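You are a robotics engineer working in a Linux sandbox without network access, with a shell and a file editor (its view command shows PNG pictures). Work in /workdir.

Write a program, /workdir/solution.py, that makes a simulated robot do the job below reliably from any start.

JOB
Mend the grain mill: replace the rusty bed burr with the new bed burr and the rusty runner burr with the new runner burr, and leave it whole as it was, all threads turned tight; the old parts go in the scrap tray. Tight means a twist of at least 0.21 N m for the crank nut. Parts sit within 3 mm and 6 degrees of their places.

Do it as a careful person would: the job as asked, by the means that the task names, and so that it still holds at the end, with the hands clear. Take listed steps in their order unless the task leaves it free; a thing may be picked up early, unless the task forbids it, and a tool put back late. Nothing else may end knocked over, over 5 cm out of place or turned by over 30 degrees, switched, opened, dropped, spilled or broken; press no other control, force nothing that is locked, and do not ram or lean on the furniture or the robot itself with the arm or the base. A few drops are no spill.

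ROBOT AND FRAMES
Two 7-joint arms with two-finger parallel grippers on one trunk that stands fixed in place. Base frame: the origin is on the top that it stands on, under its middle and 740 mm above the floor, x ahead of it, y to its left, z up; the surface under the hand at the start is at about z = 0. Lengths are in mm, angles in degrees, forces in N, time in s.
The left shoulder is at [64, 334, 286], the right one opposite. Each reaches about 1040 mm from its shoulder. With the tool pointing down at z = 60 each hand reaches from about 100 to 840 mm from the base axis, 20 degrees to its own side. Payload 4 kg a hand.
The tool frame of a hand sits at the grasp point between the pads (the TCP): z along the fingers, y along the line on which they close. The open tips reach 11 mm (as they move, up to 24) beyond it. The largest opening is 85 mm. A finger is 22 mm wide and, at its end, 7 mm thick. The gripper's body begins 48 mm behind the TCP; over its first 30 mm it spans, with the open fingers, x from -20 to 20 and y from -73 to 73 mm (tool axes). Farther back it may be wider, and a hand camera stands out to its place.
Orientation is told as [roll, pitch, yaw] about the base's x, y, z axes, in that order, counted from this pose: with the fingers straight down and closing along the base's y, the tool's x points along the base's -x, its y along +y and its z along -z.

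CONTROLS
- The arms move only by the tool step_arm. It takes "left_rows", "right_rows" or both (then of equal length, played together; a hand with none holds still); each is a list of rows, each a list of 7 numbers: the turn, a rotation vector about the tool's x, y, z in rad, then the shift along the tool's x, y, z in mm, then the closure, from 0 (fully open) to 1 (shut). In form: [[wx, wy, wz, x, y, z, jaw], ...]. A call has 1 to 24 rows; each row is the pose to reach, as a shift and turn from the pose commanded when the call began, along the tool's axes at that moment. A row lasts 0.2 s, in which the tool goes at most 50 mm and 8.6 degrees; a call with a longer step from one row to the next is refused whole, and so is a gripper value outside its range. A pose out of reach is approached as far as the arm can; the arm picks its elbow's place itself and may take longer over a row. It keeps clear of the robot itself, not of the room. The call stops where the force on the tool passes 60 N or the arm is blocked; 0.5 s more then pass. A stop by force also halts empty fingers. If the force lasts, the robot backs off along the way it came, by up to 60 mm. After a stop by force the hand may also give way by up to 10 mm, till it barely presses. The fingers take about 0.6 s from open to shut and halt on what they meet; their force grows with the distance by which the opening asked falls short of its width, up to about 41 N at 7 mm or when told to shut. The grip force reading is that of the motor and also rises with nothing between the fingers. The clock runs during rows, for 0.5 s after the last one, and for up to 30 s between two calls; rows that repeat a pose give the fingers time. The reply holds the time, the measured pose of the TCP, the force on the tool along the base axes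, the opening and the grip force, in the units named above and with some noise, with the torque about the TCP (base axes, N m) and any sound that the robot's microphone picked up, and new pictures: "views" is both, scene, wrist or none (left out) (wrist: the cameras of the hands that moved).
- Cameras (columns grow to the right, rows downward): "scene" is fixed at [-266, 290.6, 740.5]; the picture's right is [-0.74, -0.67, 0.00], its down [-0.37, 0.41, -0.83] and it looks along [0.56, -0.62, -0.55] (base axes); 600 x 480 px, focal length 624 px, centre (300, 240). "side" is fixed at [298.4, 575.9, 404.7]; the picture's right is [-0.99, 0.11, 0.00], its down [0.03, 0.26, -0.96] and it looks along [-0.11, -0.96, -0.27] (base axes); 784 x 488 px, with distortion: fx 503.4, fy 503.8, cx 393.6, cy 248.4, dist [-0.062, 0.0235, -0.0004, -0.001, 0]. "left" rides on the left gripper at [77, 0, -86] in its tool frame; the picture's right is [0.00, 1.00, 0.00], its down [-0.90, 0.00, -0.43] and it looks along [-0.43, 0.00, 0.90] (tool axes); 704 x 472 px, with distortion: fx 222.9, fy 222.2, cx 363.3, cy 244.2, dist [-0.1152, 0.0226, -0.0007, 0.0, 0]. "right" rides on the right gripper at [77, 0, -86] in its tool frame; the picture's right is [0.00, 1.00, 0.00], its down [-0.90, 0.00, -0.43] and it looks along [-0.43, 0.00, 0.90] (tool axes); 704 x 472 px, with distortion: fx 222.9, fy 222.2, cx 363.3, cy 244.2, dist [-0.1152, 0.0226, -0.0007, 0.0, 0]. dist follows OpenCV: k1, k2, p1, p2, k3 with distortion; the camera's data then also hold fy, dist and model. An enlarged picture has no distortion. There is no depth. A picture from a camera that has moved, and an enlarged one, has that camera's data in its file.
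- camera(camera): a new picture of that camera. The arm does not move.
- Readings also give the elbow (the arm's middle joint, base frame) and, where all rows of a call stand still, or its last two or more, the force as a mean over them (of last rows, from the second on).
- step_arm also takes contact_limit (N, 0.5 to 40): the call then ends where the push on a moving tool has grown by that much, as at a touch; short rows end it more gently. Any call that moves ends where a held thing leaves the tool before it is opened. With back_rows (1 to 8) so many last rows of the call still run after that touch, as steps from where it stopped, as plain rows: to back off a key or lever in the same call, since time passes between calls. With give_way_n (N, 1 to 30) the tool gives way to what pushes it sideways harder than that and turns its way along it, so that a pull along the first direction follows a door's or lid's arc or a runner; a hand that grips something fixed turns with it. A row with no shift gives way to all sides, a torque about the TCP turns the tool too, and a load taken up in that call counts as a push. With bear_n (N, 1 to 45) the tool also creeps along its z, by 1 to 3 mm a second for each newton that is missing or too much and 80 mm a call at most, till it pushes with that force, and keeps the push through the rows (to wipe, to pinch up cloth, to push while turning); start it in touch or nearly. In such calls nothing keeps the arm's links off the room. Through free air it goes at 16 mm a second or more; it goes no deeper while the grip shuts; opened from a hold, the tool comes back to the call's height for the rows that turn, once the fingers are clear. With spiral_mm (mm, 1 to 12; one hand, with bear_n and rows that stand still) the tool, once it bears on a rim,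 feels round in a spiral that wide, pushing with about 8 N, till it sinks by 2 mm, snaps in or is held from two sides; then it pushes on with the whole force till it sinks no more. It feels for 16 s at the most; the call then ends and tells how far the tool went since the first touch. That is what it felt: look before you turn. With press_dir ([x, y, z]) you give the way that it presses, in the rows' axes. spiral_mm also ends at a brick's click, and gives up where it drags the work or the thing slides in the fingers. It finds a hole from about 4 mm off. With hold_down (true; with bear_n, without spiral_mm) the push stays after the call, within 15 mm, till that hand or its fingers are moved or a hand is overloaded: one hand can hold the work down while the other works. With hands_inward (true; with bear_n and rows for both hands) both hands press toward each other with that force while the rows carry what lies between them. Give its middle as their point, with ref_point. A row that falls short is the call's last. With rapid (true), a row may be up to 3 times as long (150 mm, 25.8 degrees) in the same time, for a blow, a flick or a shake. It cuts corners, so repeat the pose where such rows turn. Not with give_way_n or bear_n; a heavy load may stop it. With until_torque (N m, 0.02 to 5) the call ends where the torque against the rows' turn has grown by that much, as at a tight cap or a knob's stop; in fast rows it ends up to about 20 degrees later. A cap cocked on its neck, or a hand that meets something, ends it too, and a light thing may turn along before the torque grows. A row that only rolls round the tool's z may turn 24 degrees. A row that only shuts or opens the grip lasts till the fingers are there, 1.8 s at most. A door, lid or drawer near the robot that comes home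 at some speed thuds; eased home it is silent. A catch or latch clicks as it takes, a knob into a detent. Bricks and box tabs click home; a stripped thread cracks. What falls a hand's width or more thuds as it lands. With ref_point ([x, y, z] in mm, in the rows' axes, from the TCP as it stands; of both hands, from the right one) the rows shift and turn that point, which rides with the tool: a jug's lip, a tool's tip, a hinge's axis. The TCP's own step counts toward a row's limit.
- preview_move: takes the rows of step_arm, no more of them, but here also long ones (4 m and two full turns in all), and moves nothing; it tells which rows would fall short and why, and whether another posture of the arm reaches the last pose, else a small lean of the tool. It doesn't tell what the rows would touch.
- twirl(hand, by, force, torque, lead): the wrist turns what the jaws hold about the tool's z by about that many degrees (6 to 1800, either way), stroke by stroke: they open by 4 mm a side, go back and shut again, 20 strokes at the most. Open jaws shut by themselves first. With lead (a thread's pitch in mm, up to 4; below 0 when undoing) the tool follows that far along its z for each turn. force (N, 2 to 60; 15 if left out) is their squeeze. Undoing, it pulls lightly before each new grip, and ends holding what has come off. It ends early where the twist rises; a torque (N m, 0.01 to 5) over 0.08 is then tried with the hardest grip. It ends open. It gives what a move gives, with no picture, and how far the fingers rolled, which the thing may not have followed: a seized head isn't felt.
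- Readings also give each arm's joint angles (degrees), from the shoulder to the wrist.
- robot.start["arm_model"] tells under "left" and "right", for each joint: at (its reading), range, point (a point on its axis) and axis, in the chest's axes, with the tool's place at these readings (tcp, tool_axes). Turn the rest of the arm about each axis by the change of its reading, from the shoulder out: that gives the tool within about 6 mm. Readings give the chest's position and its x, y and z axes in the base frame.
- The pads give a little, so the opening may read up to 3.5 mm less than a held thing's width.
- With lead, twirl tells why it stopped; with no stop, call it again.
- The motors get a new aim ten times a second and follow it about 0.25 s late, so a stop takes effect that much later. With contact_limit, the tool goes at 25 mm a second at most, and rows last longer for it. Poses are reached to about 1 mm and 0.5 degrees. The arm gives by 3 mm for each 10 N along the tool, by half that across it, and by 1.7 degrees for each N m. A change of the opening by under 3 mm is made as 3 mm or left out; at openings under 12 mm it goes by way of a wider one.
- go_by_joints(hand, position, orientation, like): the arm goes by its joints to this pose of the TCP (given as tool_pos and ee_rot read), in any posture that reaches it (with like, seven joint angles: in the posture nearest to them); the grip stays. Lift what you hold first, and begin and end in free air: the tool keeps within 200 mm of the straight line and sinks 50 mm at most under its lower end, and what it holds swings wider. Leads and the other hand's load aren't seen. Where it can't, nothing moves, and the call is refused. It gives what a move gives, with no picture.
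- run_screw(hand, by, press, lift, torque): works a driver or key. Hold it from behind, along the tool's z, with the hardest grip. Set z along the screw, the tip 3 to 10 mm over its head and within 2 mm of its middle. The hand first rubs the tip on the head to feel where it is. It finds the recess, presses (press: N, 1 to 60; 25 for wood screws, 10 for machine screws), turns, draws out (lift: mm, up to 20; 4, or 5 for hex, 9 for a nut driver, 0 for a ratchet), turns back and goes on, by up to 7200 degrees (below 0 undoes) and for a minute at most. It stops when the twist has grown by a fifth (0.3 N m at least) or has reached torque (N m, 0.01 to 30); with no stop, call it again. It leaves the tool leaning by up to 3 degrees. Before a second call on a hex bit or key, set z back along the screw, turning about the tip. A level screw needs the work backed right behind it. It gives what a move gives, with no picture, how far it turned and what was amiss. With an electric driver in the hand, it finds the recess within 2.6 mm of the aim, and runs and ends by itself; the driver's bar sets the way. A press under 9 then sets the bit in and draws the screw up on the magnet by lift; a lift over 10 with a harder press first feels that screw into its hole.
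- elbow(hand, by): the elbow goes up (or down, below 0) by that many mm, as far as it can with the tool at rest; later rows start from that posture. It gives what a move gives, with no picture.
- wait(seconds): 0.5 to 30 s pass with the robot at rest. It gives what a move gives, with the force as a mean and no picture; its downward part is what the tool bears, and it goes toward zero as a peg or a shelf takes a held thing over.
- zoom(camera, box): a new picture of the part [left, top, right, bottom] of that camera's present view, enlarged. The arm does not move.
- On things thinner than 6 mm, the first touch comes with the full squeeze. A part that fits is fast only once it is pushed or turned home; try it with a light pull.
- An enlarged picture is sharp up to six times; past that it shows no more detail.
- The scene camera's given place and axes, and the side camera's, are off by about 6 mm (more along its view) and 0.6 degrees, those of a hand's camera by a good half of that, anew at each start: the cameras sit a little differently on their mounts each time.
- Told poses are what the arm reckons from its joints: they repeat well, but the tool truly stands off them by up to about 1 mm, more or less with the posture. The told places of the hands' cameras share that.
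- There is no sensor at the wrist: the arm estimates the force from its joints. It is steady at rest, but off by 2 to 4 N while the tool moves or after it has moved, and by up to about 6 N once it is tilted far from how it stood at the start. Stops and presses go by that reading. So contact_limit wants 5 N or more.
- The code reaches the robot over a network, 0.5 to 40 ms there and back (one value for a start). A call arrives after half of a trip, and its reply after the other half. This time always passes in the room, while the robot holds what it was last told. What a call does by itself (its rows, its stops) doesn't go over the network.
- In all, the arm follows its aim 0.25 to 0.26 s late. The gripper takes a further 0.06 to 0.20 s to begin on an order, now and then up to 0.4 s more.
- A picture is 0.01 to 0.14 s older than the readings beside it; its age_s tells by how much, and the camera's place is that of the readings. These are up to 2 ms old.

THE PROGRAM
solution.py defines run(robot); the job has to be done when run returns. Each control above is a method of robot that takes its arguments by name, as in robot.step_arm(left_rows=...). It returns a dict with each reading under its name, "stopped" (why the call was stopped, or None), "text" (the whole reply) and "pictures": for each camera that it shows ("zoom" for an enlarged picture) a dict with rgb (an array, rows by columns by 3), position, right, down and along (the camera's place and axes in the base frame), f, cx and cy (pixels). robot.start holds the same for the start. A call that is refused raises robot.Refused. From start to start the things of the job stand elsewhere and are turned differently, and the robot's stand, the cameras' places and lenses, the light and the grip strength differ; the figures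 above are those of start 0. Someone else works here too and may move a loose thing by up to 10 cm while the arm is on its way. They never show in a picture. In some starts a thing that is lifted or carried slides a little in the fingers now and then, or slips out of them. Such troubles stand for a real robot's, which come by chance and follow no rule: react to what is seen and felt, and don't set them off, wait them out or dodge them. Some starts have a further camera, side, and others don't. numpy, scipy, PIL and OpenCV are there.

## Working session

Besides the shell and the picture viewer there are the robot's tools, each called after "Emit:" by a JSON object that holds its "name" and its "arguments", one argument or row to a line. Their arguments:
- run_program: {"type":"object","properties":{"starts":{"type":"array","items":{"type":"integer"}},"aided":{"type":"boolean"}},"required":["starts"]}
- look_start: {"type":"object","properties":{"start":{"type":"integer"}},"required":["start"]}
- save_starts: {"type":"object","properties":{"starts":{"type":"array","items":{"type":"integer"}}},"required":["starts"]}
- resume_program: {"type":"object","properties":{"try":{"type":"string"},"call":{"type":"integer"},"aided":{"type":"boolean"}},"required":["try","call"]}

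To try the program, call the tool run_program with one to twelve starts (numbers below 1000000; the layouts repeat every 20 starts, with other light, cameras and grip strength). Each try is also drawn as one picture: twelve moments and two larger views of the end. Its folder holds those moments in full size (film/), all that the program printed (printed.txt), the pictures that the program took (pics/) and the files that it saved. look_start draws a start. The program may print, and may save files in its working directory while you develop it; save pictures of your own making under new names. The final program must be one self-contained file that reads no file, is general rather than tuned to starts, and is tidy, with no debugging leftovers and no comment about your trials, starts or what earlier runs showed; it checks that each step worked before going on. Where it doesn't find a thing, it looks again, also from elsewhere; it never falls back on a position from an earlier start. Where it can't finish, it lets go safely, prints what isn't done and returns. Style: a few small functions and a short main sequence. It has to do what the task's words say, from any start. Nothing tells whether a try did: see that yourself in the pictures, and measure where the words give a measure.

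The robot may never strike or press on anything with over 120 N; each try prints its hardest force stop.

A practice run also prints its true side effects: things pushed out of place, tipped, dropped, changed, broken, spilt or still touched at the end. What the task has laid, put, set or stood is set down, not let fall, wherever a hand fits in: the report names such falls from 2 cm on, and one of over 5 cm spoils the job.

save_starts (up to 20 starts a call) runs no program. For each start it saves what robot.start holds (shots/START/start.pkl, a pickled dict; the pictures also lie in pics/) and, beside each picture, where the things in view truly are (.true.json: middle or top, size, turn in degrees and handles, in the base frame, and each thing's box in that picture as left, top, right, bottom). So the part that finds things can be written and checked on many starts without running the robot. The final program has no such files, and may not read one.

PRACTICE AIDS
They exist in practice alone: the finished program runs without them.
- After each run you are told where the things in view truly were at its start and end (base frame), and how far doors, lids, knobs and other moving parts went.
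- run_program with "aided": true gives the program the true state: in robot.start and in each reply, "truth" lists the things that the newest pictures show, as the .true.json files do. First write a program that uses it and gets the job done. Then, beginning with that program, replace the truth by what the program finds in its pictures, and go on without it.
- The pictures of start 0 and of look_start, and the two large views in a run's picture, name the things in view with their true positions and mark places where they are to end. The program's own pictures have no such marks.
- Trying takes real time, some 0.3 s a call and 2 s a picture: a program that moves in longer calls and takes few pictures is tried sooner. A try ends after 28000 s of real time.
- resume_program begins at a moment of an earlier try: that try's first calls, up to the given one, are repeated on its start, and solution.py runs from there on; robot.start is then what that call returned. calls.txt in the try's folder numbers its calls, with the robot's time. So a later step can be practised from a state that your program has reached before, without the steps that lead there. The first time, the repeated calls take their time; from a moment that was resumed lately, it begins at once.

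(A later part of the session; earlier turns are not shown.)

```bash
cd /workdir; cat src/a_base.py src/a_dev.py src/b_vision.py src/c_fit.py src/d_parts.py
```

```text
"""Mend the grain mill: swap both rusty burrs for the new ones and put it together again.

Lengths are in mm and angles in degrees, in the base frame. A pose is a 4 x 4 matrix. A part's
frame lies at the middle of its underside. A hand's heading is the way that its camera stands
out, and its tilt is how far the fingers point that way.
"""
from dataclasses import dataclass, field
from itertools import product

import cv2
import numpy as np
from scipy.optimize import least_squares, minimize
from scipy.spatial.transform import Rotation

UP = np.array([0.0, 0.0, 1.0])
TIP_Z = 189.0      # top of the spindle
PLATE_Z = 81.0     # top of the mill's box
CELL = 2.5         # of the table maps
GRID_X, GRID_Y = np.meshgrid(np.arange(-100, 760, CELL), np.arange(-680, 680, CELL))


class Failed(Exception):
    """A step that cannot be finished."""


class Lost(Failed):
    """The part has left the fingers."""


# ---------------------------------------------------------------- geometry

def wrap(angle, period=360):
    return (angle + period / 2) % period - period / 2


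def unit(heading):
    return np.array([np.cos(np.radians(heading)), np.sin(np.radians(heading)), 0.0])


def bearing(vector):
    return np.degrees(np.arctan2(vector[1], vector[0]))


def pose(position, yaw=0.0, pitch=0.0, roll=0.0):
    matrix = np.eye(4)
    matrix[:3, :3] = Rotation.from_euler("xyz", [roll, pitch, yaw], degrees=True).as_matrix()
    matrix[:3, 3] = position
    return matrix


def tool_pose(position, heading, tilt=0.0, roll=0.0):
    return pose(position, heading + 180, tilt, roll) @ np.diag([-1.0, 1.0, -1.0, 1.0])


def tool_angles(tool):
    """Heading, tilt and roll of a tool pose."""
    roll, tilt, yaw = Rotation.from_matrix(tool[:3, :3] * [-1, 1, -1]).as_euler("xyz", degrees=True)
    return yaw + 180, tilt, roll


def shifted(matrix, by):
    return pose(by) @ matrix


def apply(matrix, points):
    return points @ matrix[:3, :3].T + matrix[:3, 3]


def yaw_of(matrix):
    return bearing(matrix[:3, 0])


def lean_of(matrix):
    return np.degrees(np.arccos(np.clip(matrix[2, 2], -1, 1)))


def gap(a, b):
    """Level distance between two poses."""
    return np.linalg.norm(a[:2, 3] - b[:2, 3])

import time, pickle
_T0 = time.time(); _LOG = open("log.txt", "w"); _TRUTH = {}; _N = [0, 0]
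def LOG(*a): print(*a, file=_LOG, flush=True)
def P(m): return "(%.1f %.1f %.1f y%.1f l%.1f)" % (*m[:3, 3], yaw_of(m), lean_of(m))
def LOGCALL(arm, control, a):
    r = arm.reading; g = lambda k: r[arm.side + "_" + k]; _N[0] += 1
    opt = " ".join(f"{k}={v}" for k, v in a.items() if k in ("contact_limit", "bear_n", "spiral_mm", "until_torque", "give_way_n"))
    ex = " | ".join(l for l in r["text"].split("\n") if not l.startswith(("left_", "right_", "chest", "t:", "left joints", "right joints", "stopped")))
    n = len(a.get(arm.side + "_rows", []))
    LOG("  #%d [%d] t%.1f" % (_N[0], time.time() - _T0, r["t"]), arm.side[0], control[:5], n, opt, "p", g("tool_pos"), "r", g("ee_rot"), "F", g("contact_force"), "Tz", g("wrist_torque")[2], "w", g("grip_width"), "gf", g("finger_force"), "q", [int(v) for v in g("joint angles")], (r["stopped"] or "")[:90], ex[:300])
def LOGPIC(arm, r):
    _N[0] += 1
    for t in r.get("truth") or []:
        if t and "centre" in t: _TRUTH[t["name"]] = t
def TRUE(part):
    t = _TRUTH.pop({"hopper": "mill hopper", "crank": "mill crank"}.get(part.name, part.name), None)
    if not t: return ""
    c = np.array(t["centre"], float) - [0, 0, part.height / 2]
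    if part.name == "crank": c -= 41 * unit(t["yaw"])
    return "TRUE (%.1f %.1f %.1f y%.0f l%.0f)" % (*c, t["yaw"], t["tilt"])
def SAVE(n, a): cv2.imwrite(n, a.astype(np.uint8) * 255)
def OVER(view, outline, where, text):
    im = view.rgb[:, :, ::-1].copy(); _N[1] += 1
    for u in view.project(apply(where, outline[:, :3])): cv2.circle(im, tuple(int(x) for x in np.round(np.clip(u, -99, 9999) * 16)), 20, (255, 255, 0), -1, cv2.LINE_AA, 4)
    cv2.putText(im, "#%d %s" % (_N[0], text), (5, im.shape[0] - 10), 0, 0.8, (255, 255, 255), 2)
    cv2.imwrite("o%03d.jpg" % _N[0], im)
    LOG("      pic #%d" % _N[0], "mount", np.round(view.position - view.picture["position"], 2).tolist())
def EXTRA(arm):
    for cam in (arm.side, "scene"):
        r = arm.robot.camera(camera=cam); LOGPIC(arm, r)
    LOG("EXTRA #%d" % _N[0], [(n, t["centre"], t["yaw"], t["tilt"]) for n, t in _TRUTH.items() if n.split()[0] in ("mill", "new", "rusty", "crank")])
def STAGE(bench, action, part):
    LOG("=====", action.__name__, part.name, "after call", _N[0], "t", bench.left.reading["t"])
    state = dict(mill=bench.mill, tray=bench.tray, bare=bench.bare, others=bench.others, mount=bench.left.mount, parts=[(p.pose, p.yaw) for p in bench.parts])
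    pickle.dump(state, open("state_%s_%s.pkl" % (action.__name__, part.name.replace(" ", "_")), "wb"))
# ---------------------------------------------------------------- pictures

def ramp(value, low, high):
    return np.clip((value - low) / (high - low), 0, 1)


def colour_maps(rgb):
    """How much each pixel looks like each material, from 0 to 1."""
    red, green, blue = np.log(rgb.astype(np.float32) + 6).transpose(2, 0, 1)
    u, v, light = red - green, green - blue, rgb.max(2).astype(np.float32)
    grey = ramp(u + v, 0.45, 0.3) * ramp(u, -0.25, -0.15)
    wood = ramp(u + v, 0.3, 0.45) * ramp(u, 0.66, 0.56) * ramp(v / np.maximum(u, 0.01), 0.7, 0.9)
    wood *= ramp(v / np.maximum(u, 0.01), 3.4, 2.8) * ramp(light, 20, 35)
    return {"wood": wood, "steel": grey * ramp(light, 25, 45), "paper": grey * ramp(light, 110, 150),
            "green": ramp(u, -0.12, -0.25), "black": ramp(light, 60, 35),
            "brass": ramp(v, 0.7, 0.9) * ramp(u, 0.6, 0.5), "rust": ramp(u, 0.55, 0.7) * ramp(light, 40, 60)}


class View:
    """A picture with its camera; mount is that camera's error as a shift and a turn."""

    def __init__(self, picture, mount=np.zeros(6)):
        self.picture, self.rgb, self.colours = picture, picture["rgb"], None
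        axes = np.array([picture[key] for key in ("right", "down", "along")], float).T
        self.position = picture["position"] + axes @ mount[:3]
        self.axes = axes @ Rotation.from_rotvec(np.radians(mount[3:])).as_matrix()

    def project(self, points):
        local = (points - self.position) @ self.axes
        flat = local[..., :2] / np.maximum(local[..., 2:], 1e-3)
        if self.picture.get("dist") is not None:
            k1, k2 = self.picture["dist"][:2]
            r2 = np.minimum((flat ** 2).sum(-1, keepdims=True), 9)
            flat = flat * (1 + k1 * r2 + k2 * r2 ** 2)
        focal = [self.picture["f"], self.picture.get("fy", self.picture["f"])]
        return flat * focal + [self.picture["cx"], self.picture["cy"]]

    def scale(self, point):
        """Pixels to the mm at a point."""
        return self.picture["f"] / ((point - self.position) @ self.axes[:, 2])

    def sample(self, image, pixels):
        return cv2.remap(image, np.clip(pixels, -9, 9999).astype(np.float32), None, cv2.INTER_LINEAR)

    def shows(self, colour, points):
        """How much a 2-D array of points looks like a material."""
        self.colours = self.colours or colour_maps(self.rgb)
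        return self.sample(self.colours[colour], self.project(points))

    def plane(self, colour, z):
        return self.shows(colour, np.dstack([GRID_X, GRID_Y, np.full_like(GRID_X, z)]))


def ring(inner, outer):
    return lambda x, y: (np.hypot(x, y) >= inner) & (np.hypot(x, y) <= outer)


def strip(x0, x1, y0, y1):
    return lambda x, y: (x >= x0) & (x <= x1) & (abs(y) >= y0) & (abs(y) <= y1)


def match(views, marks, yaws=(0,), allowed=True, agree=1):
    """Best place on the table for marks (material, height, shape, weight): its score and pose.

    The score of a place is the mean over the `agree` views that show it best.
    """
    every = np.s_[::2, ::2] if len(yaws) * len(views) > 40 else np.s_[:, :]
    planes = [[view.plane(colour, z)[every].copy() for colour, z, _, _ in marks] for view in views]
    x, y = (grid[every] for grid in np.meshgrid(*[np.arange(-104, 105) * CELL] * 2))
    allowed, best = np.broadcast_to(allowed, GRID_X.shape)[every], (-np.inf, None)
    for yaw in yaws:
        c, s, _ = unit(yaw)
        masks = [shape(c * x + s * y, c * y - s * x) for _, _, shape, _ in marks]
        used = np.maximum(abs(x), abs(y)) <= np.maximum(abs(x), abs(y))[np.any(masks, 0)].max()
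        kernels = [mask[used].reshape(used.any(0).sum(), -1) * mark[3] / mask.sum() for mask, mark in zip(masks, marks)]
        scores = [sum(cv2.filter2D(plane, -1, kernel, borderType=cv2.BORDER_CONSTANT)
                      for plane, kernel in zip(maps, kernels)) for maps in planes]
        score = np.where(allowed, np.sort(scores, 0)[-agree:].mean(0), -1)
        at = np.unravel_index(score.argmax(), score.shape)
        if score[at] > best[0]:
            best = (float(score[at]), pose([GRID_X[every][at], GRID_Y[every][at], 0], yaw))
    return best


def around(place, radius):
    return np.hypot(GRID_X - place[0, 3], GRID_Y - place[1, 3]) < radius

# ---------------------------------------------------------------- fitting outlines

def circle(radius, z, x=0.0, lower=False, count=40):
    """Rows of point, tangent and outward normal; a lower rim shows only on its near side."""
    out = np.array([unit(a) for a in np.arange(count) * 360 / count])
    return np.hstack([out * radius + [x, 0, z], np.cross(UP, out), out * lower])


def line(start, end, count=10):
    way = np.subtract(end, start)
    return np.array([[*(start + way * k), *(way / np.linalg.norm(way)), 0, 0, 0]
                     for k in np.linspace(0.08, 0.92, count)])


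def box(length, width, z, count=10):
    corners = np.array([[1, 1, 1], [-1, 1, 1], [-1, -1, 1], [1, -1, 1]]) * [length / 2, width / 2, z]
    return np.vstack([line(corners[i - 1], corners[i], count) for i in range(4)])


def edge_meter(view, outline, guess, blur):
    """A function that tells how well the outline lies on the picture's edges, for many poses."""
    sigma = max(blur * view.scale(guess[:3, 3]), 0.8)
    image = cv2.GaussianBlur(np.log(view.rgb.astype(np.float32) + 25), (0, 0), sigma)
    gx, gy = (cv2.Sobel(image, -1, *d, scale=sigma / 8) for d in ((1, 0), (0, 1)))
    tensor = np.dstack([(gx * gx).sum(2), (gx * gy).sum(2), (gy * gy).sum(2)])
    facing = ((view.position - apply(guess, outline[:, :3])) * (outline[:, 6:] @ guess[:3, :3].T)).sum(1)
    outline = outline[facing >= 0]

    def meter(poses):
        points = np.einsum("kij,nj->kni", poses[:, :3, :3], outline[:, :3]) + poses[:, None, :3, 3]
        pixels = view.project(points)
        way = view.project(points + np.einsum("kij,nj->kni", poses[:, :3, :3], outline[:, 3:6])) - pixels
        tx, ty = (way / (np.linalg.norm(way, axis=2, keepdims=True) + 1e-9)).transpose(2, 0, 1)
        xx, xy, yy = view.sample(tensor, pixels).transpose(2, 0, 1)
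        across = np.sqrt(np.maximum(ty * ty * xx - 2 * tx * ty * xy + tx * tx * yy, 0))
        along = np.sqrt(np.maximum(tx * tx * xx + 2 * tx * ty * xy + ty * ty * yy, 0))
        return (np.maximum(across - along, 0) / (across + 0.08)).mean(1)
    return meter


def varied(guess, changes):
    """The guess shifted (first three columns) and turned about its origin (last three)."""
    changes = np.atleast_2d(changes)
    poses = np.tile(guess, (len(changes), 1, 1))
    poses[:, :3, :3] = Rotation.from_rotvec(np.radians(changes[:, 3:])).as_matrix() @ guess[:3, :3]
    poses[:, :3, 3] += changes[:, :3]
    return poses


def fit(view, outline, guess, span=10.0, turn=0.0):
    """Lay an outline on the picture, within span and turn of the guess: its score and pose."""
    rough = max(span / 12, 0.3)
    for blur, reach, swing in ((rough, span, turn), (0.4, 1.5 * rough, turn), (0.18, 0.5, min(turn, 3)),
                               (0.18, 0.12, min(turn, 0.6))):
        meter = edge_meter(view, outline, guess, blur)
        steps = np.linspace(-reach, reach, 25 if reach == span else 9)
        yaws = np.linspace(-swing, swing, 31 if swing > 3 else 9 if swing else 1)
        poses = varied(guess, [[x, y, 0, 0, 0, yaw] for x in steps for y in steps for yaw in yaws])
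        scores = np.concatenate([meter(some) for some in np.array_split(poses, len(poses) // 2000 + 1)])
        guess = poses[scores.argmax()]
    return float(scores.max()), guess

# ---------------------------------------------------------------- the things

@dataclass(eq=False)
class Part:
    name: str
    seat_z: float       # height of its underside in the mill
    width: float        # between the fingers
    grip_z: float       # height of the fingertips over its underside
    tilts: tuple        # of the hand that takes it; a tilt lets the spindle pass the palm
    period: float       # the turn after which it looks the same, 0 if it is round
    solids: list        # upright prisms: x, half length, radius, height
    outline: np.ndarray
    marks: list
    pose: np.ndarray = None
    yaw: float = 0.0    # of its seat

    @property
    def height(self):
        return max(solid[3] for solid in self.solids)

    @property
    def radius(self):
        return self.solids[0][2]


def disc_marks(colour):
    return [(colour, 12, ring(15, 27), 1), (colour, 4, ring(34, 44), -1)]


def bed_burr(name, colour):
    outline = np.vstack([circle(28.8, 12), circle(29, 0, lower=True), box(18.5, 18.5, 12)])
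    return Part(name, 92, 58, 1.2, (27,), 90, [(0, 0, 29, 12)], outline, disc_marks(colour))


def runner_burr(name, colour):
    outline = np.vstack([circle(28.6, 12), circle(10, 58, count=20), box(14, 14, 68), circle(4.4, 68, count=20)])
    return Part(name, 104, 20, 27, (38, 20, 0), 90, [(0, 0, 29, 12), (0, 0, 10, 68)], outline, disc_marks(colour))


def mill_hopper():
    outline = np.vstack([circle(28.5, 77), circle(25.7, 77), circle(39, 0, lower=True)])
    marks = [("green", 77, ring(22, 28), 0.5), ("green", 30, ring(26, 35), 0.5), ("green", 0, ring(75, 90), -1)]
    return Part("hopper", PLATE_Z, 57, 58, (0,), 0, [(0, 0, 39, 77)], outline, marks)


def mill_crank():
    outline = np.vstack([circle(15, 12), box(14.5, 14.5, 12), line([18, 8, 7], [70, 6.5, 7]),
                         line([18, -8, 7], [70, -6.5, 7])])
    marks = [("black", 12, ring(9, 14), 0.5), ("black", 7, strip(18, 62, 0, 5), 0.5),
             ("black", 0, strip(25, 62, 14, 24), -1)]
    return Part("crank", 162, 30, 2, (0,), 360, [(0, 0, 15, 12), (45, 40, 8, 8), (85, 0, 11, 40)], outline, marks)


def crank_nut():
    outline = np.vstack([circle(4.3, 15), circle(14.3, 15)])
    marks = [("brass", 15, ring(6, 13), 1), ("brass", 5, ring(22, 30), -1)]
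    return Part("crank nut", 174, 29, 3.5, (0,), 0, [(0, 0, 14.5, 15)], outline, marks)


def frame(length, width, band):
    return lambda x, y: strip(-length - band, length + band, 0, width + band)(x, y) & ~strip(-length, length, 0, width)(x, y)


TIP = np.vstack([circle(3, 0), circle(4, -1, count=20)])
MILL_MARKS = [("green", PLATE_Z, strip(-58, 58, 0, 58), 0.7), ("green", PLATE_Z, frame(68, 68, 20), -0.4),
              ("brass", TIP_Z, ring(5, 12), 0.3)]
TRAY_MARKS = [("steel", 10, strip(-88, 88, 0, 48), 1), ("steel", 15, frame(106, 66, 16), -1)]
LEAFLET_MARKS = [("paper", 8, strip(4, 16, 0, 205), 0.5), ("paper", 45, strip(30, 36, 0, 205), 0.2),
                 ("wood", 0, strip(-22, -6, 0, 205), 0.3), ("paper", 0, strip(-22, -6, 0, 205), -0.3),
                 ("paper", 8, strip(4, 16, 220, 250), -0.3), ("paper", 45, strip(30, 36, 220, 250), -0.2)]

# Obstacles are upright prisms with rounded corners: x, y, half length, half width, radius, height.
MILL_SOLIDS = [(0, 0, 64, 64, 0, PLATE_Z), (0, 0, 80, 80, 0, 18)]
SPINDLE_SOLIDS = [(0, 0, 0, 0, 33, 104), (0, 0, 0, 0, 4, TIP_Z)]
TRAY_SOLIDS = [(0, 59, 100, 0, 2, 22), (0, -59, 100, 0, 2, 22), (99, 0, 0, 60, 2, 22), (-99, 0, 0, 60, 2, 22)]
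LEAFLET_SOLIDS = [(100 + 9 * k, 0, 100 - 9 * k, 212, 0, 25 * k + 18) for k in range(11)]
TRUNK_SOLIDS = [(60, 330, 0, 0, 50, 999), (60, -330, 0, 0, 50, 999), (0, 0, 0, 0, 48, 110), (-20, 0, 90, 35, 0, 130),
                (-60, 0, 65, 0, 22, 200), (-80, 0, 65, 0, 22, 300), (-100, 0, 65, 0, 22, 999)]


def placed(where, solids):
    """Solids in the base frame: x, y, half length, half width, radius, top, yaw."""
    return [(*apply(where, np.array([x, y, 0.0]))[:2], a, b, radius, where[2, 3] + height, yaw_of(where))
            for x, y, a, b, radius, height in solids]


def beside(points, obstacles):
    """Level distance from each point to each obstacle."""
    x, y, a, b, radius, _, yaw = np.array(obstacles, np.float32).T
    dx, dy = points[..., :1] - x, points[..., 1:2] - y
    c, s = np.cos(np.radians(yaw)), np.sin(np.radians(yaw))
    return np.hypot(np.maximum(abs(c * dx + s * dy) - a, 0), np.maximum(abs(c * dy - s * dx) - b, 0)) - radius


def clearance(tools, balls, obstacles):
    """Least room between the obstacles and balls (x, y, z, radius, half height) that ride with each tool pose."""
    points = (np.einsum("kij,nj->kni", tools[:, :3, :3], balls[:, :3]) + tools[:, None, :3, 3]).astype(np.float32)
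    over = points[..., 2:] - balls[:, 4:] - np.array(obstacles)[:, 5]
    return np.maximum(beside(points, obstacles) - balls[:, 3:4], over).min((1, 2))


def finger_reach(width):
    return np.interp(width, [17, 29, 42, 59, 72, 85], [24.7, 24, 22.6, 19.6, 16, 11])


def hand_balls(width):
    tip, half = finger_reach(width), width / 2
    balls = [(77, 0, -100, 28), (0, 0, -62, 20), (0, 0, -100, 42), (0, 0, -135, 42)]
    balls += [(0, 0, z, 48) for z in range(-170, -330, -38)]
    for side in (-1, 1):
        balls += [(x, side * (half + 4), tip - back, 4) for x in (-7, 7) for back in (4, 15, 27)]
        balls += [(0, side * (half + 12), tip - 42, 13), (0, side * (half / 2 + 32), -62, 20), (45, side * 20, -160, 32)]
    return np.array([(*ball, ball[3]) for ball in balls], float)


def grip_pose(part, where, heading, tilt):
    """The tool pose that takes an upright part."""
    tool, tip = tool_pose([0, 0, 0], heading, tilt), finger_reach(part.width)
    on_axis, corner = apply(tool, np.array([[-tilt / 9, 0, tip], [-11, 0, tip]]))
    return shifted(tool, where[:3, 3] + [-on_axis[0], -on_axis[1], part.grip_z - corner[2]])
```

```bash
cd /workdir; cat src/e_arm.py src/f_bench.py
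```

```text
# ---------------------------------------------------------------- an arm

TIME_LIMIT = 1500.0
TIME_LIMIT = 800.0  # DEV


class Arm:
    def __init__(self, robot, side):
        self.robot, self.side, self.reading = robot, side, robot.start
        self.sign = 1 if side == "left" else -1
        self.shoulder = np.array([*robot.start["arm_model"][side]["point"][0][:2], 0]) + robot.start["chest position"]
        self.mount = np.zeros(6)
        self.opening = 85.0
        self.part, self.hold = None, None   # what it holds, and its pose in the tool frame
        self.parked = False
        self.start_tool = self.tool

    def read(self, name):
        return np.array(self.reading[f"{self.side}_{name}"], float)

    @property
    def tool(self):
        roll, tilt, yaw = self.read("ee_rot")
        return tool_pose(self.read("tool_pos"), yaw + 180, tilt, roll)

    def call(self, control, **arguments):
        """Run a control that moves the arm; tells whether it was stopped early."""
        if self.reading["t"] > TIME_LIMIT:
            raise TimeoutError("out of time")
        self.reading = getattr(self.robot, control)(**arguments)
        LOGCALL(self, control, arguments)  # DEV
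        if self.part and self.read("grip_width") < self.part.width - 6:
            part, self.part = self.part, None
            raise Lost(f"the {part.name} slipped out of the fingers")
        return bool(self.reading["stopped"])

    def rows(self, tools):
        steps = np.linalg.inv(self.tool) @ np.array(tools)
        turns = Rotation.from_matrix(steps[:, :3, :3]).as_rotvec()
        return [[*map(float, turn), *map(float, step[:3, 3]), 1 - self.opening / 85] for turn, step in zip(turns, steps)]

    def step(self, rows, **options):
        return self.call("step_arm", **{f"{self.side}_rows": rows}, **options)

    def polar(self, tool):
        heading, tilt, roll = tool_angles(tool)
        offset = tool[:3, 3] - self.shoulder
        return np.array([bearing(offset), np.hypot(*offset[:2]), tool[2, 3], wrap(heading - bearing(offset)), tilt, roll])

    def from_polar(self, azimuth, radius, z, turn=0.0, tilt=0.0, roll=0.0):
        return tool_pose(self.shoulder * [1, 1, 0] + radius * unit(azimuth) + z * UP, azimuth + turn, tilt, roll)

    def path(self, corners, stride, swing=7.6):
        """Poses through the corners, on arcs round the shoulder and never twisting the wrist past its back."""
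        poses = []
        for start, end in zip(corners, corners[1:]):
            a, b = self.polar(start), self.polar(end)
            d = b - a
            length = np.linalg.norm([np.radians(d[0]) * max(a[1], b[1]), d[1], d[2]])
            count = int(max(length / stride, np.linalg.norm([d[0] + d[3], d[4], d[5]]) / swing)) + 1
            poses += [self.from_polar(*(a + d * k / count)) for k in range(1, count + 1)]
        return poses

    def move(self, *corners, stride=40.0, **options):
        """Go through the corners; tells whether the hand was stopped or fell short."""
        poses = self.path([self.tool, *[corner for corner in corners for _ in range(2)][:-1]], stride)
        for first in range(0, len(poses), 22):
            some = poses[first:first + 22]
            if self.step(self.rows(some), **options) or np.linalg.norm((self.tool - some[-1])[:3, 3]) > 8:
                return True
        return False

    def settle(self, tool, within=0.5):
        """Take out what is left of the way to a pose."""
        for _ in range(2):
            if np.linalg.norm(self.tool[:3, 3] - tool[:3, 3]) > within:
                self.move(tool, stride=10)

    def rise(self, by, stride=20.0):
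        return self.move(shifted(self.tool, by * UP), stride=stride)

    def grip(self, opening):
        self.opening = float(np.clip(opening, 0, 85))
        self.step([[0, 0, 0, 0, 0, 0, 1 - self.opening / 85]] * 2)

    def reach(self, tools):
        """Margin of each tool pose to the ends of the arm's reach, to the wrist's easy turn and to the mast."""
        wrists = tools[:, :3, 3] - 309.5 * tools[:, :3, 2] - self.shoulder
        distance = np.linalg.norm(wrists, axis=1)
        turn = wrap(bearing(tools[:, :3, 0].T) - bearing(wrists.T))
        past_mast = np.where(-self.sign * wrists[:, 1] > 300, 45 + wrists[:, 0] * 330 / (abs(wrists[:, 1]) + 1), 99)
        return np.min([distance - 258, 716 - distance, 125 - abs(turn), past_mast], 0) / 2

    def can_follow(self, *corners):
        rows = self.rows(self.path([self.tool, *corners], 300.0, 60.0)[:24])
        try:
            answer = self.robot.preview_move(**{f"{self.side}_rows": rows})["text"]
        except self.robot.Refused as refusal:
            answer = str(refusal)
        LOGPIC(self, {}), LOG("preview", len(rows), answer[:300])  # DEV
        return "every row is in reach" in answer

    def unfold(self, azimuth, radius, z):
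        """Go high over the table, with the elbow up and the wrist untwisted."""
        self.call("go_by_joints", hand=self.side, position=self.from_polar(azimuth, radius, z)[:3, 3].tolist(),
                  orientation=[0, 0, float(wrap(azimuth + 180))], like=[-self.sign * azimuth, 0, 0, 90, 0, 90, 0])

    def look(self):
        reply = self.robot.camera(camera=self.side)
        LOGPIC(self, reply)  # DEV
        return View(reply["pictures"][self.side], self.mount)

    def zoom(self, points, margin):
        """An enlarged picture of these points, or None if they are out of view."""
        moved, lens = self.tool @ np.linalg.inv(self.start_tool), self.robot.start["pictures"][self.side]
        axes = {key: moved[:3, :3] @ lens[key] for key in ("right", "down", "along")}
        view = View({**lens, **axes, "position": apply(moved, np.array(lens["position"]))}, self.mount)
        pixels, pad = view.project(points), margin * view.scale(points.mean(0))
        low = np.maximum(pixels.min(0) - pad, 0)
        high = np.minimum(pixels.max(0) + pad, np.array(view.rgb.shape[1::-1]) - 1)
        if pad < 0 or (high - low).min() < 8:
            return None
        reply = self.robot.zoom(camera=self.side, box=[int(v) for v in (*low, *high)])
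        LOGPIC(self, reply)  # DEV
        return View(reply["pictures"]["zoom"], self.mount)
# ---------------------------------------------------------------- the bench

@dataclass
class Bench:
    """What is known of the table and the things on it."""
    left: Arm
    right: Arm
    nut: Part = field(default_factory=crank_nut)
    crank: Part = field(default_factory=mill_crank)
    hopper: Part = field(default_factory=mill_hopper)
    old_runner: Part = field(default_factory=lambda: runner_burr("rusty runner burr", "rust"))
    old_bed: Part = field(default_factory=lambda: bed_burr("rusty bed burr", "rust"))
    new_runner: Part = field(default_factory=lambda: runner_burr("new runner burr", "steel"))
    new_bed: Part = field(default_factory=lambda: bed_burr("new bed burr", "steel"))
    mill: np.ndarray = None
    tray: np.ndarray = None
    bare: np.ndarray = None                         # map of where the table is known to be free
    others: list = field(default_factory=list)      # obstacles that the job has no use for

    @property
    def parts(self):
        return [self.nut, self.crank, self.hopper, self.old_runner, self.old_bed, self.new_runner, self.new_bed]

    def seat(self, part):
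        return pose(self.mill[:3, 3] + part.seat_z * UP, part.yaw)

    def on_spindle(self, where):
        return gap(where, self.mill) < 6

    def obstacles(self, but=None, stack=True):
        """All that a hand must clear; without stack, not what is on the spindle."""
        found = placed(np.eye(4), TRUNK_SOLIDS) + placed(self.mill, MILL_SOLIDS + SPINDLE_SOLIDS * stack) + self.others
        found += placed(self.tray, TRAY_SOLIDS) if self.tray is not None else []
        for part in self.parts:
            if part.pose is not None and part is not but and (stack or not self.on_spindle(part.pose)):
                found += placed(part.pose, [(x, 0, a, 0, radius, height) for x, a, radius, height in part.solids])
        return found

    def comfort(self, arm, part, tools, where):
        """How well each tool pose suits taking or leaving a part that lies at where."""
        room = clearance(tools, hand_balls(part.width + 16), self.obstacles(part, not self.on_spindle(where)))
        raised = tools.copy()
        raised[:, 2, 3] += 110
        margin = np.minimum(np.minimum(arm.reach(tools), arm.reach(raised)), room)
        return np.minimum(margin, 25) + 0.05 * np.minimum(room, 60) + 0.03 * arm.reach(tools)


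def travel(bench, arm, target):
    """Go to a pose up, across and down, as low as is clear for the hand and what it holds."""
    balls, start = hand_balls(arm.opening if arm.part is None else arm.part.width), arm.tool
    if arm.part:
        feet = [(*apply(arm.hold, np.array([x, 0, 0.0])), a + radius, 0) for x, a, radius, _ in arm.part.solids]
        balls = np.vstack([balls, feet])
    obstacles, routes = bench.obstacles(arm.part), []
    if gap(start, target) > 80:
        obstacles.append((0, 0, 999, 999, 0, 90, 0))    # keep above low things that were not noticed
    detour = [arm.from_polar(-50 * arm.sign, 450, 340, *arm.polar(end)[3:]) for end in (start, target)]
    for via, lifts in product(([], detour), sorted(product((0, 20, 50, 90, 140, 200, 270), repeat=2), key=sum)):
        first, last = (shifted(end, lift * UP) for end, lift in zip((start, target), lifts))
        poses = np.array(arm.path([first, first, *via, last], 20.0))
        room = min(clearance(poses, balls, obstacles).min(), 4 * arm.reach(poses).min() + 8, 20)
        routes.append((room - sum(lifts) / 100 - len(via), [first] * (lifts[0] > 0) + via + [last] * (lifts[1] > 0)))
        if room == 20:
            break
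    room, corners = max(routes, key=lambda route: route[0])
    LOG("travel room %.0f via" % room, [round(c[2, 3]) for c in corners])  # DEV
    arm.parked = False
    if arm.move(*corners, target):
        raise Failed(f"the {arm.side} arm was held up on its way")
    if abs(arm.read("joint angles")[2]) > 45:
        arm.call("elbow", hand=arm.side, by=250)


def park(bench, arm):
    if not arm.parked:
        travel(bench, arm, arm.from_polar(*PARKING[arm.side]))
        arm.parked = True


PARKING = {"left": (45, 300, 450), "right": (-95, 300, 450)}
LOOKOUTS = [(-45, 280, 420), (0, 330, 400), (-70, 480, 400), (-35, 480, 400)]


def find_mill(bench, views):
    for lookout in LOOKOUTS:
        bench.left.unfold(*lookout)
        views.append(bench.left.look())
        score, bench.mill = match(views, MILL_MARKS, range(-45, 45, 9), agree=2)
        LOG("mill %.2f" % score, P(bench.mill))  # DEV
        if score > 0.55:
            return
    raise Failed("the mill was not found")


def calibrate(bench, views):
    """Look at the spindle's tip from several sides to learn both its place and the camera's error."""
    arm, tip, seen = bench.left, pose(bench.mill[:3, 3] + TIP_Z * UP), []
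    outline, ahead = np.vstack([TIP, circle(4.3, 0), circle(14.3, 0)]), bearing(tip[:3, 3] - arm.shoulder)
    for turn, tilt, back, z in ((0, 0, 40, 330), (75, 0, 0, 250), (45, 30, 0, 270), (0, 0, 70, 250), (-75, 0, 0, 250)):
        travel(bench, arm, tool_pose(bench.mill[:3, 3] - back * unit(ahead + turn) + z * UP, ahead + turn, tilt))
        views.append(arm.look())
        view = arm.zoom(tip[None, :3, 3], 32)
        score, found = fit(view, outline, tip, 16)
        if score > 0.25:
            tip = fit(view, TIP, found, 1)[1]
            seen.append((view, view.project(tip[:3, 3])))
        LOG("cal %.2f" % score, P(tip))  # DEV
    if len(seen) < 4:
        raise Failed("the crank nut was not found on the mill")

    def misses(x):
        off = [(View(view.picture, x[:6]).project(x[6:]) - pixel) / view.scale(x[6:]) for view, pixel in seen]
        return np.concatenate([np.ravel(off) / 0.25, x[:3] / 3.5, x[3:6] / 0.35, [(x[8] - TIP_Z) / 0.7]])
    solved = least_squares(misses, np.r_[np.zeros(6), tip[:3, 3]], loss="soft_l1").x
    LOG("calib", np.round(solved, 2), np.round(misses(solved)[:-7] * .25, 2))  # DEV
    arm.mount, bench.mill[:2, 3] = solved[:6], solved[6:8]


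def note_mill(bench, views):
    """Note how the mill and its crank are turned, to put all back that way."""
    yaws = np.arange(-180, 180, 1.0)
    bars = np.array([[bench.mill[:3, 3] + r * unit(yaw) + 169 * UP for r in range(40, 70, 3)] for yaw in yaws])
    dark = sum(view.shows("black", bars).mean(1) for view in views)
    crank_yaw = bearing(sum(unit(yaw) for yaw in yaws[dark > 0.9 * dark.max()]))
    plates = [fit(views[0], box(*size, PLATE_Z, 20), bench.mill, 2, 12) for size in ((120, 128), (128, 120))]
    bench.mill = pose(bench.mill[:3, 3], yaw_of(max(plates, key=lambda plate: plate[0])[1]))
    LOG("crank yaw %.1f plate %.1f" % (crank_yaw, yaw_of(bench.mill)), [round(p[0], 2) for p in plates])  # DEV
    for part in bench.parts:
        part.yaw = yaw_of(bench.mill) if part in (bench.old_bed, bench.new_bed) else crank_yaw
        if part not in (bench.new_bed, bench.new_runner):
            part.pose = bench.seat(part)


def find_new_burrs(bench, views):
    """The two steel discs, told apart by a close look at one."""
    first = match(views, disc_marks("steel"), agree=3)
    second = match(views, disc_marks("steel"), allowed=~around(first[1], 50), agree=3)
    LOG("discs %.2f %.2f" % (first[0], second[0]), P(first[1]), P(second[1]))  # DEV
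    burrs = [bench.new_bed, bench.new_runner]
    hover(bench, bench.left, first[1])
    views.append(bench.left.look())
    fits = [sight(bench.left, burr, first[1], 12) for burr in burrs]
    if fits[1][0] > fits[0][0]:
        burrs.reverse(), fits.reverse()
    burrs[0].pose = fits[0][1]
    burrs[1].pose = second[1] if second[0] > 0.6 else None


def note_table(bench, views):
    """Find the tray, the leaflet, the new burrs and whatever else stands on the table."""
    score, tray = match(views, TRAY_MARKS, range(0, 180, 10), agree=2)
    bench.tray = tray if score > 0.75 else None
    LOG("tray %.2f" % score, P(tray))  # DEV
    score, leaflet = match(views, LEAFLET_MARKS, range(-30, 31, 3), agree=2)
    LOG("leaflet %.2f" % score, P(leaflet))  # DEV
    bench.others = placed(leaflet, LEAFLET_SOLIDS) if score > 0.5 else []
    find_new_burrs(bench, views)
    solid = [np.max([cv2.blur(view.plane("wood", z), (3, 3)) for view in views], 0) < 0.6 for z in (0, 25, 50, 75)]
    cells = np.dstack([GRID_X, GRID_Y])
    unknown = solid[0] & solid[1] & (beside(cells, bench.obstacles()).min(2) > 12)
    count, labels = cv2.connectedComponents(cv2.morphologyEx(unknown.astype(np.uint8), cv2.MORPH_OPEN, np.ones((7, 7))))
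    for blob in (labels == k for k in range(1, count)):
        middle, radius = cv2.minEnclosingCircle(cells[blob].astype(np.float32))
        if radius < 90 and solid[0][around(pose([*middle, 0]), radius + 25) & ~blob].mean() < 0.35:
            bench.others.append((*middle, 0, 0, radius, 25 * sum(level[blob].mean() > 0.3 for level in solid) + 10, 0))
            LOG("other", np.round(bench.others[-1]))  # DEV
    own = [around(part.pose, 45) for part in (bench.new_bed, bench.new_runner) if part.pose is not None]
    bench.bare = np.any([~solid[0], *own], 0)
    SAVE("bare.png", bench.bare)  # DEV


def survey(bench):
    start = bench.left.robot.start["pictures"]
    views = [View(start["right"]), View(start["left"])]
    bench.right.unfold(*PARKING["right"])
    bench.right.parked = True
    find_mill(bench, views)
    calibrate(bench, views)
    views[1:] = [View(view.picture, bench.left.mount) for view in views[1:]]
    note_mill(bench, views[-5:])
    note_table(bench, views)
```

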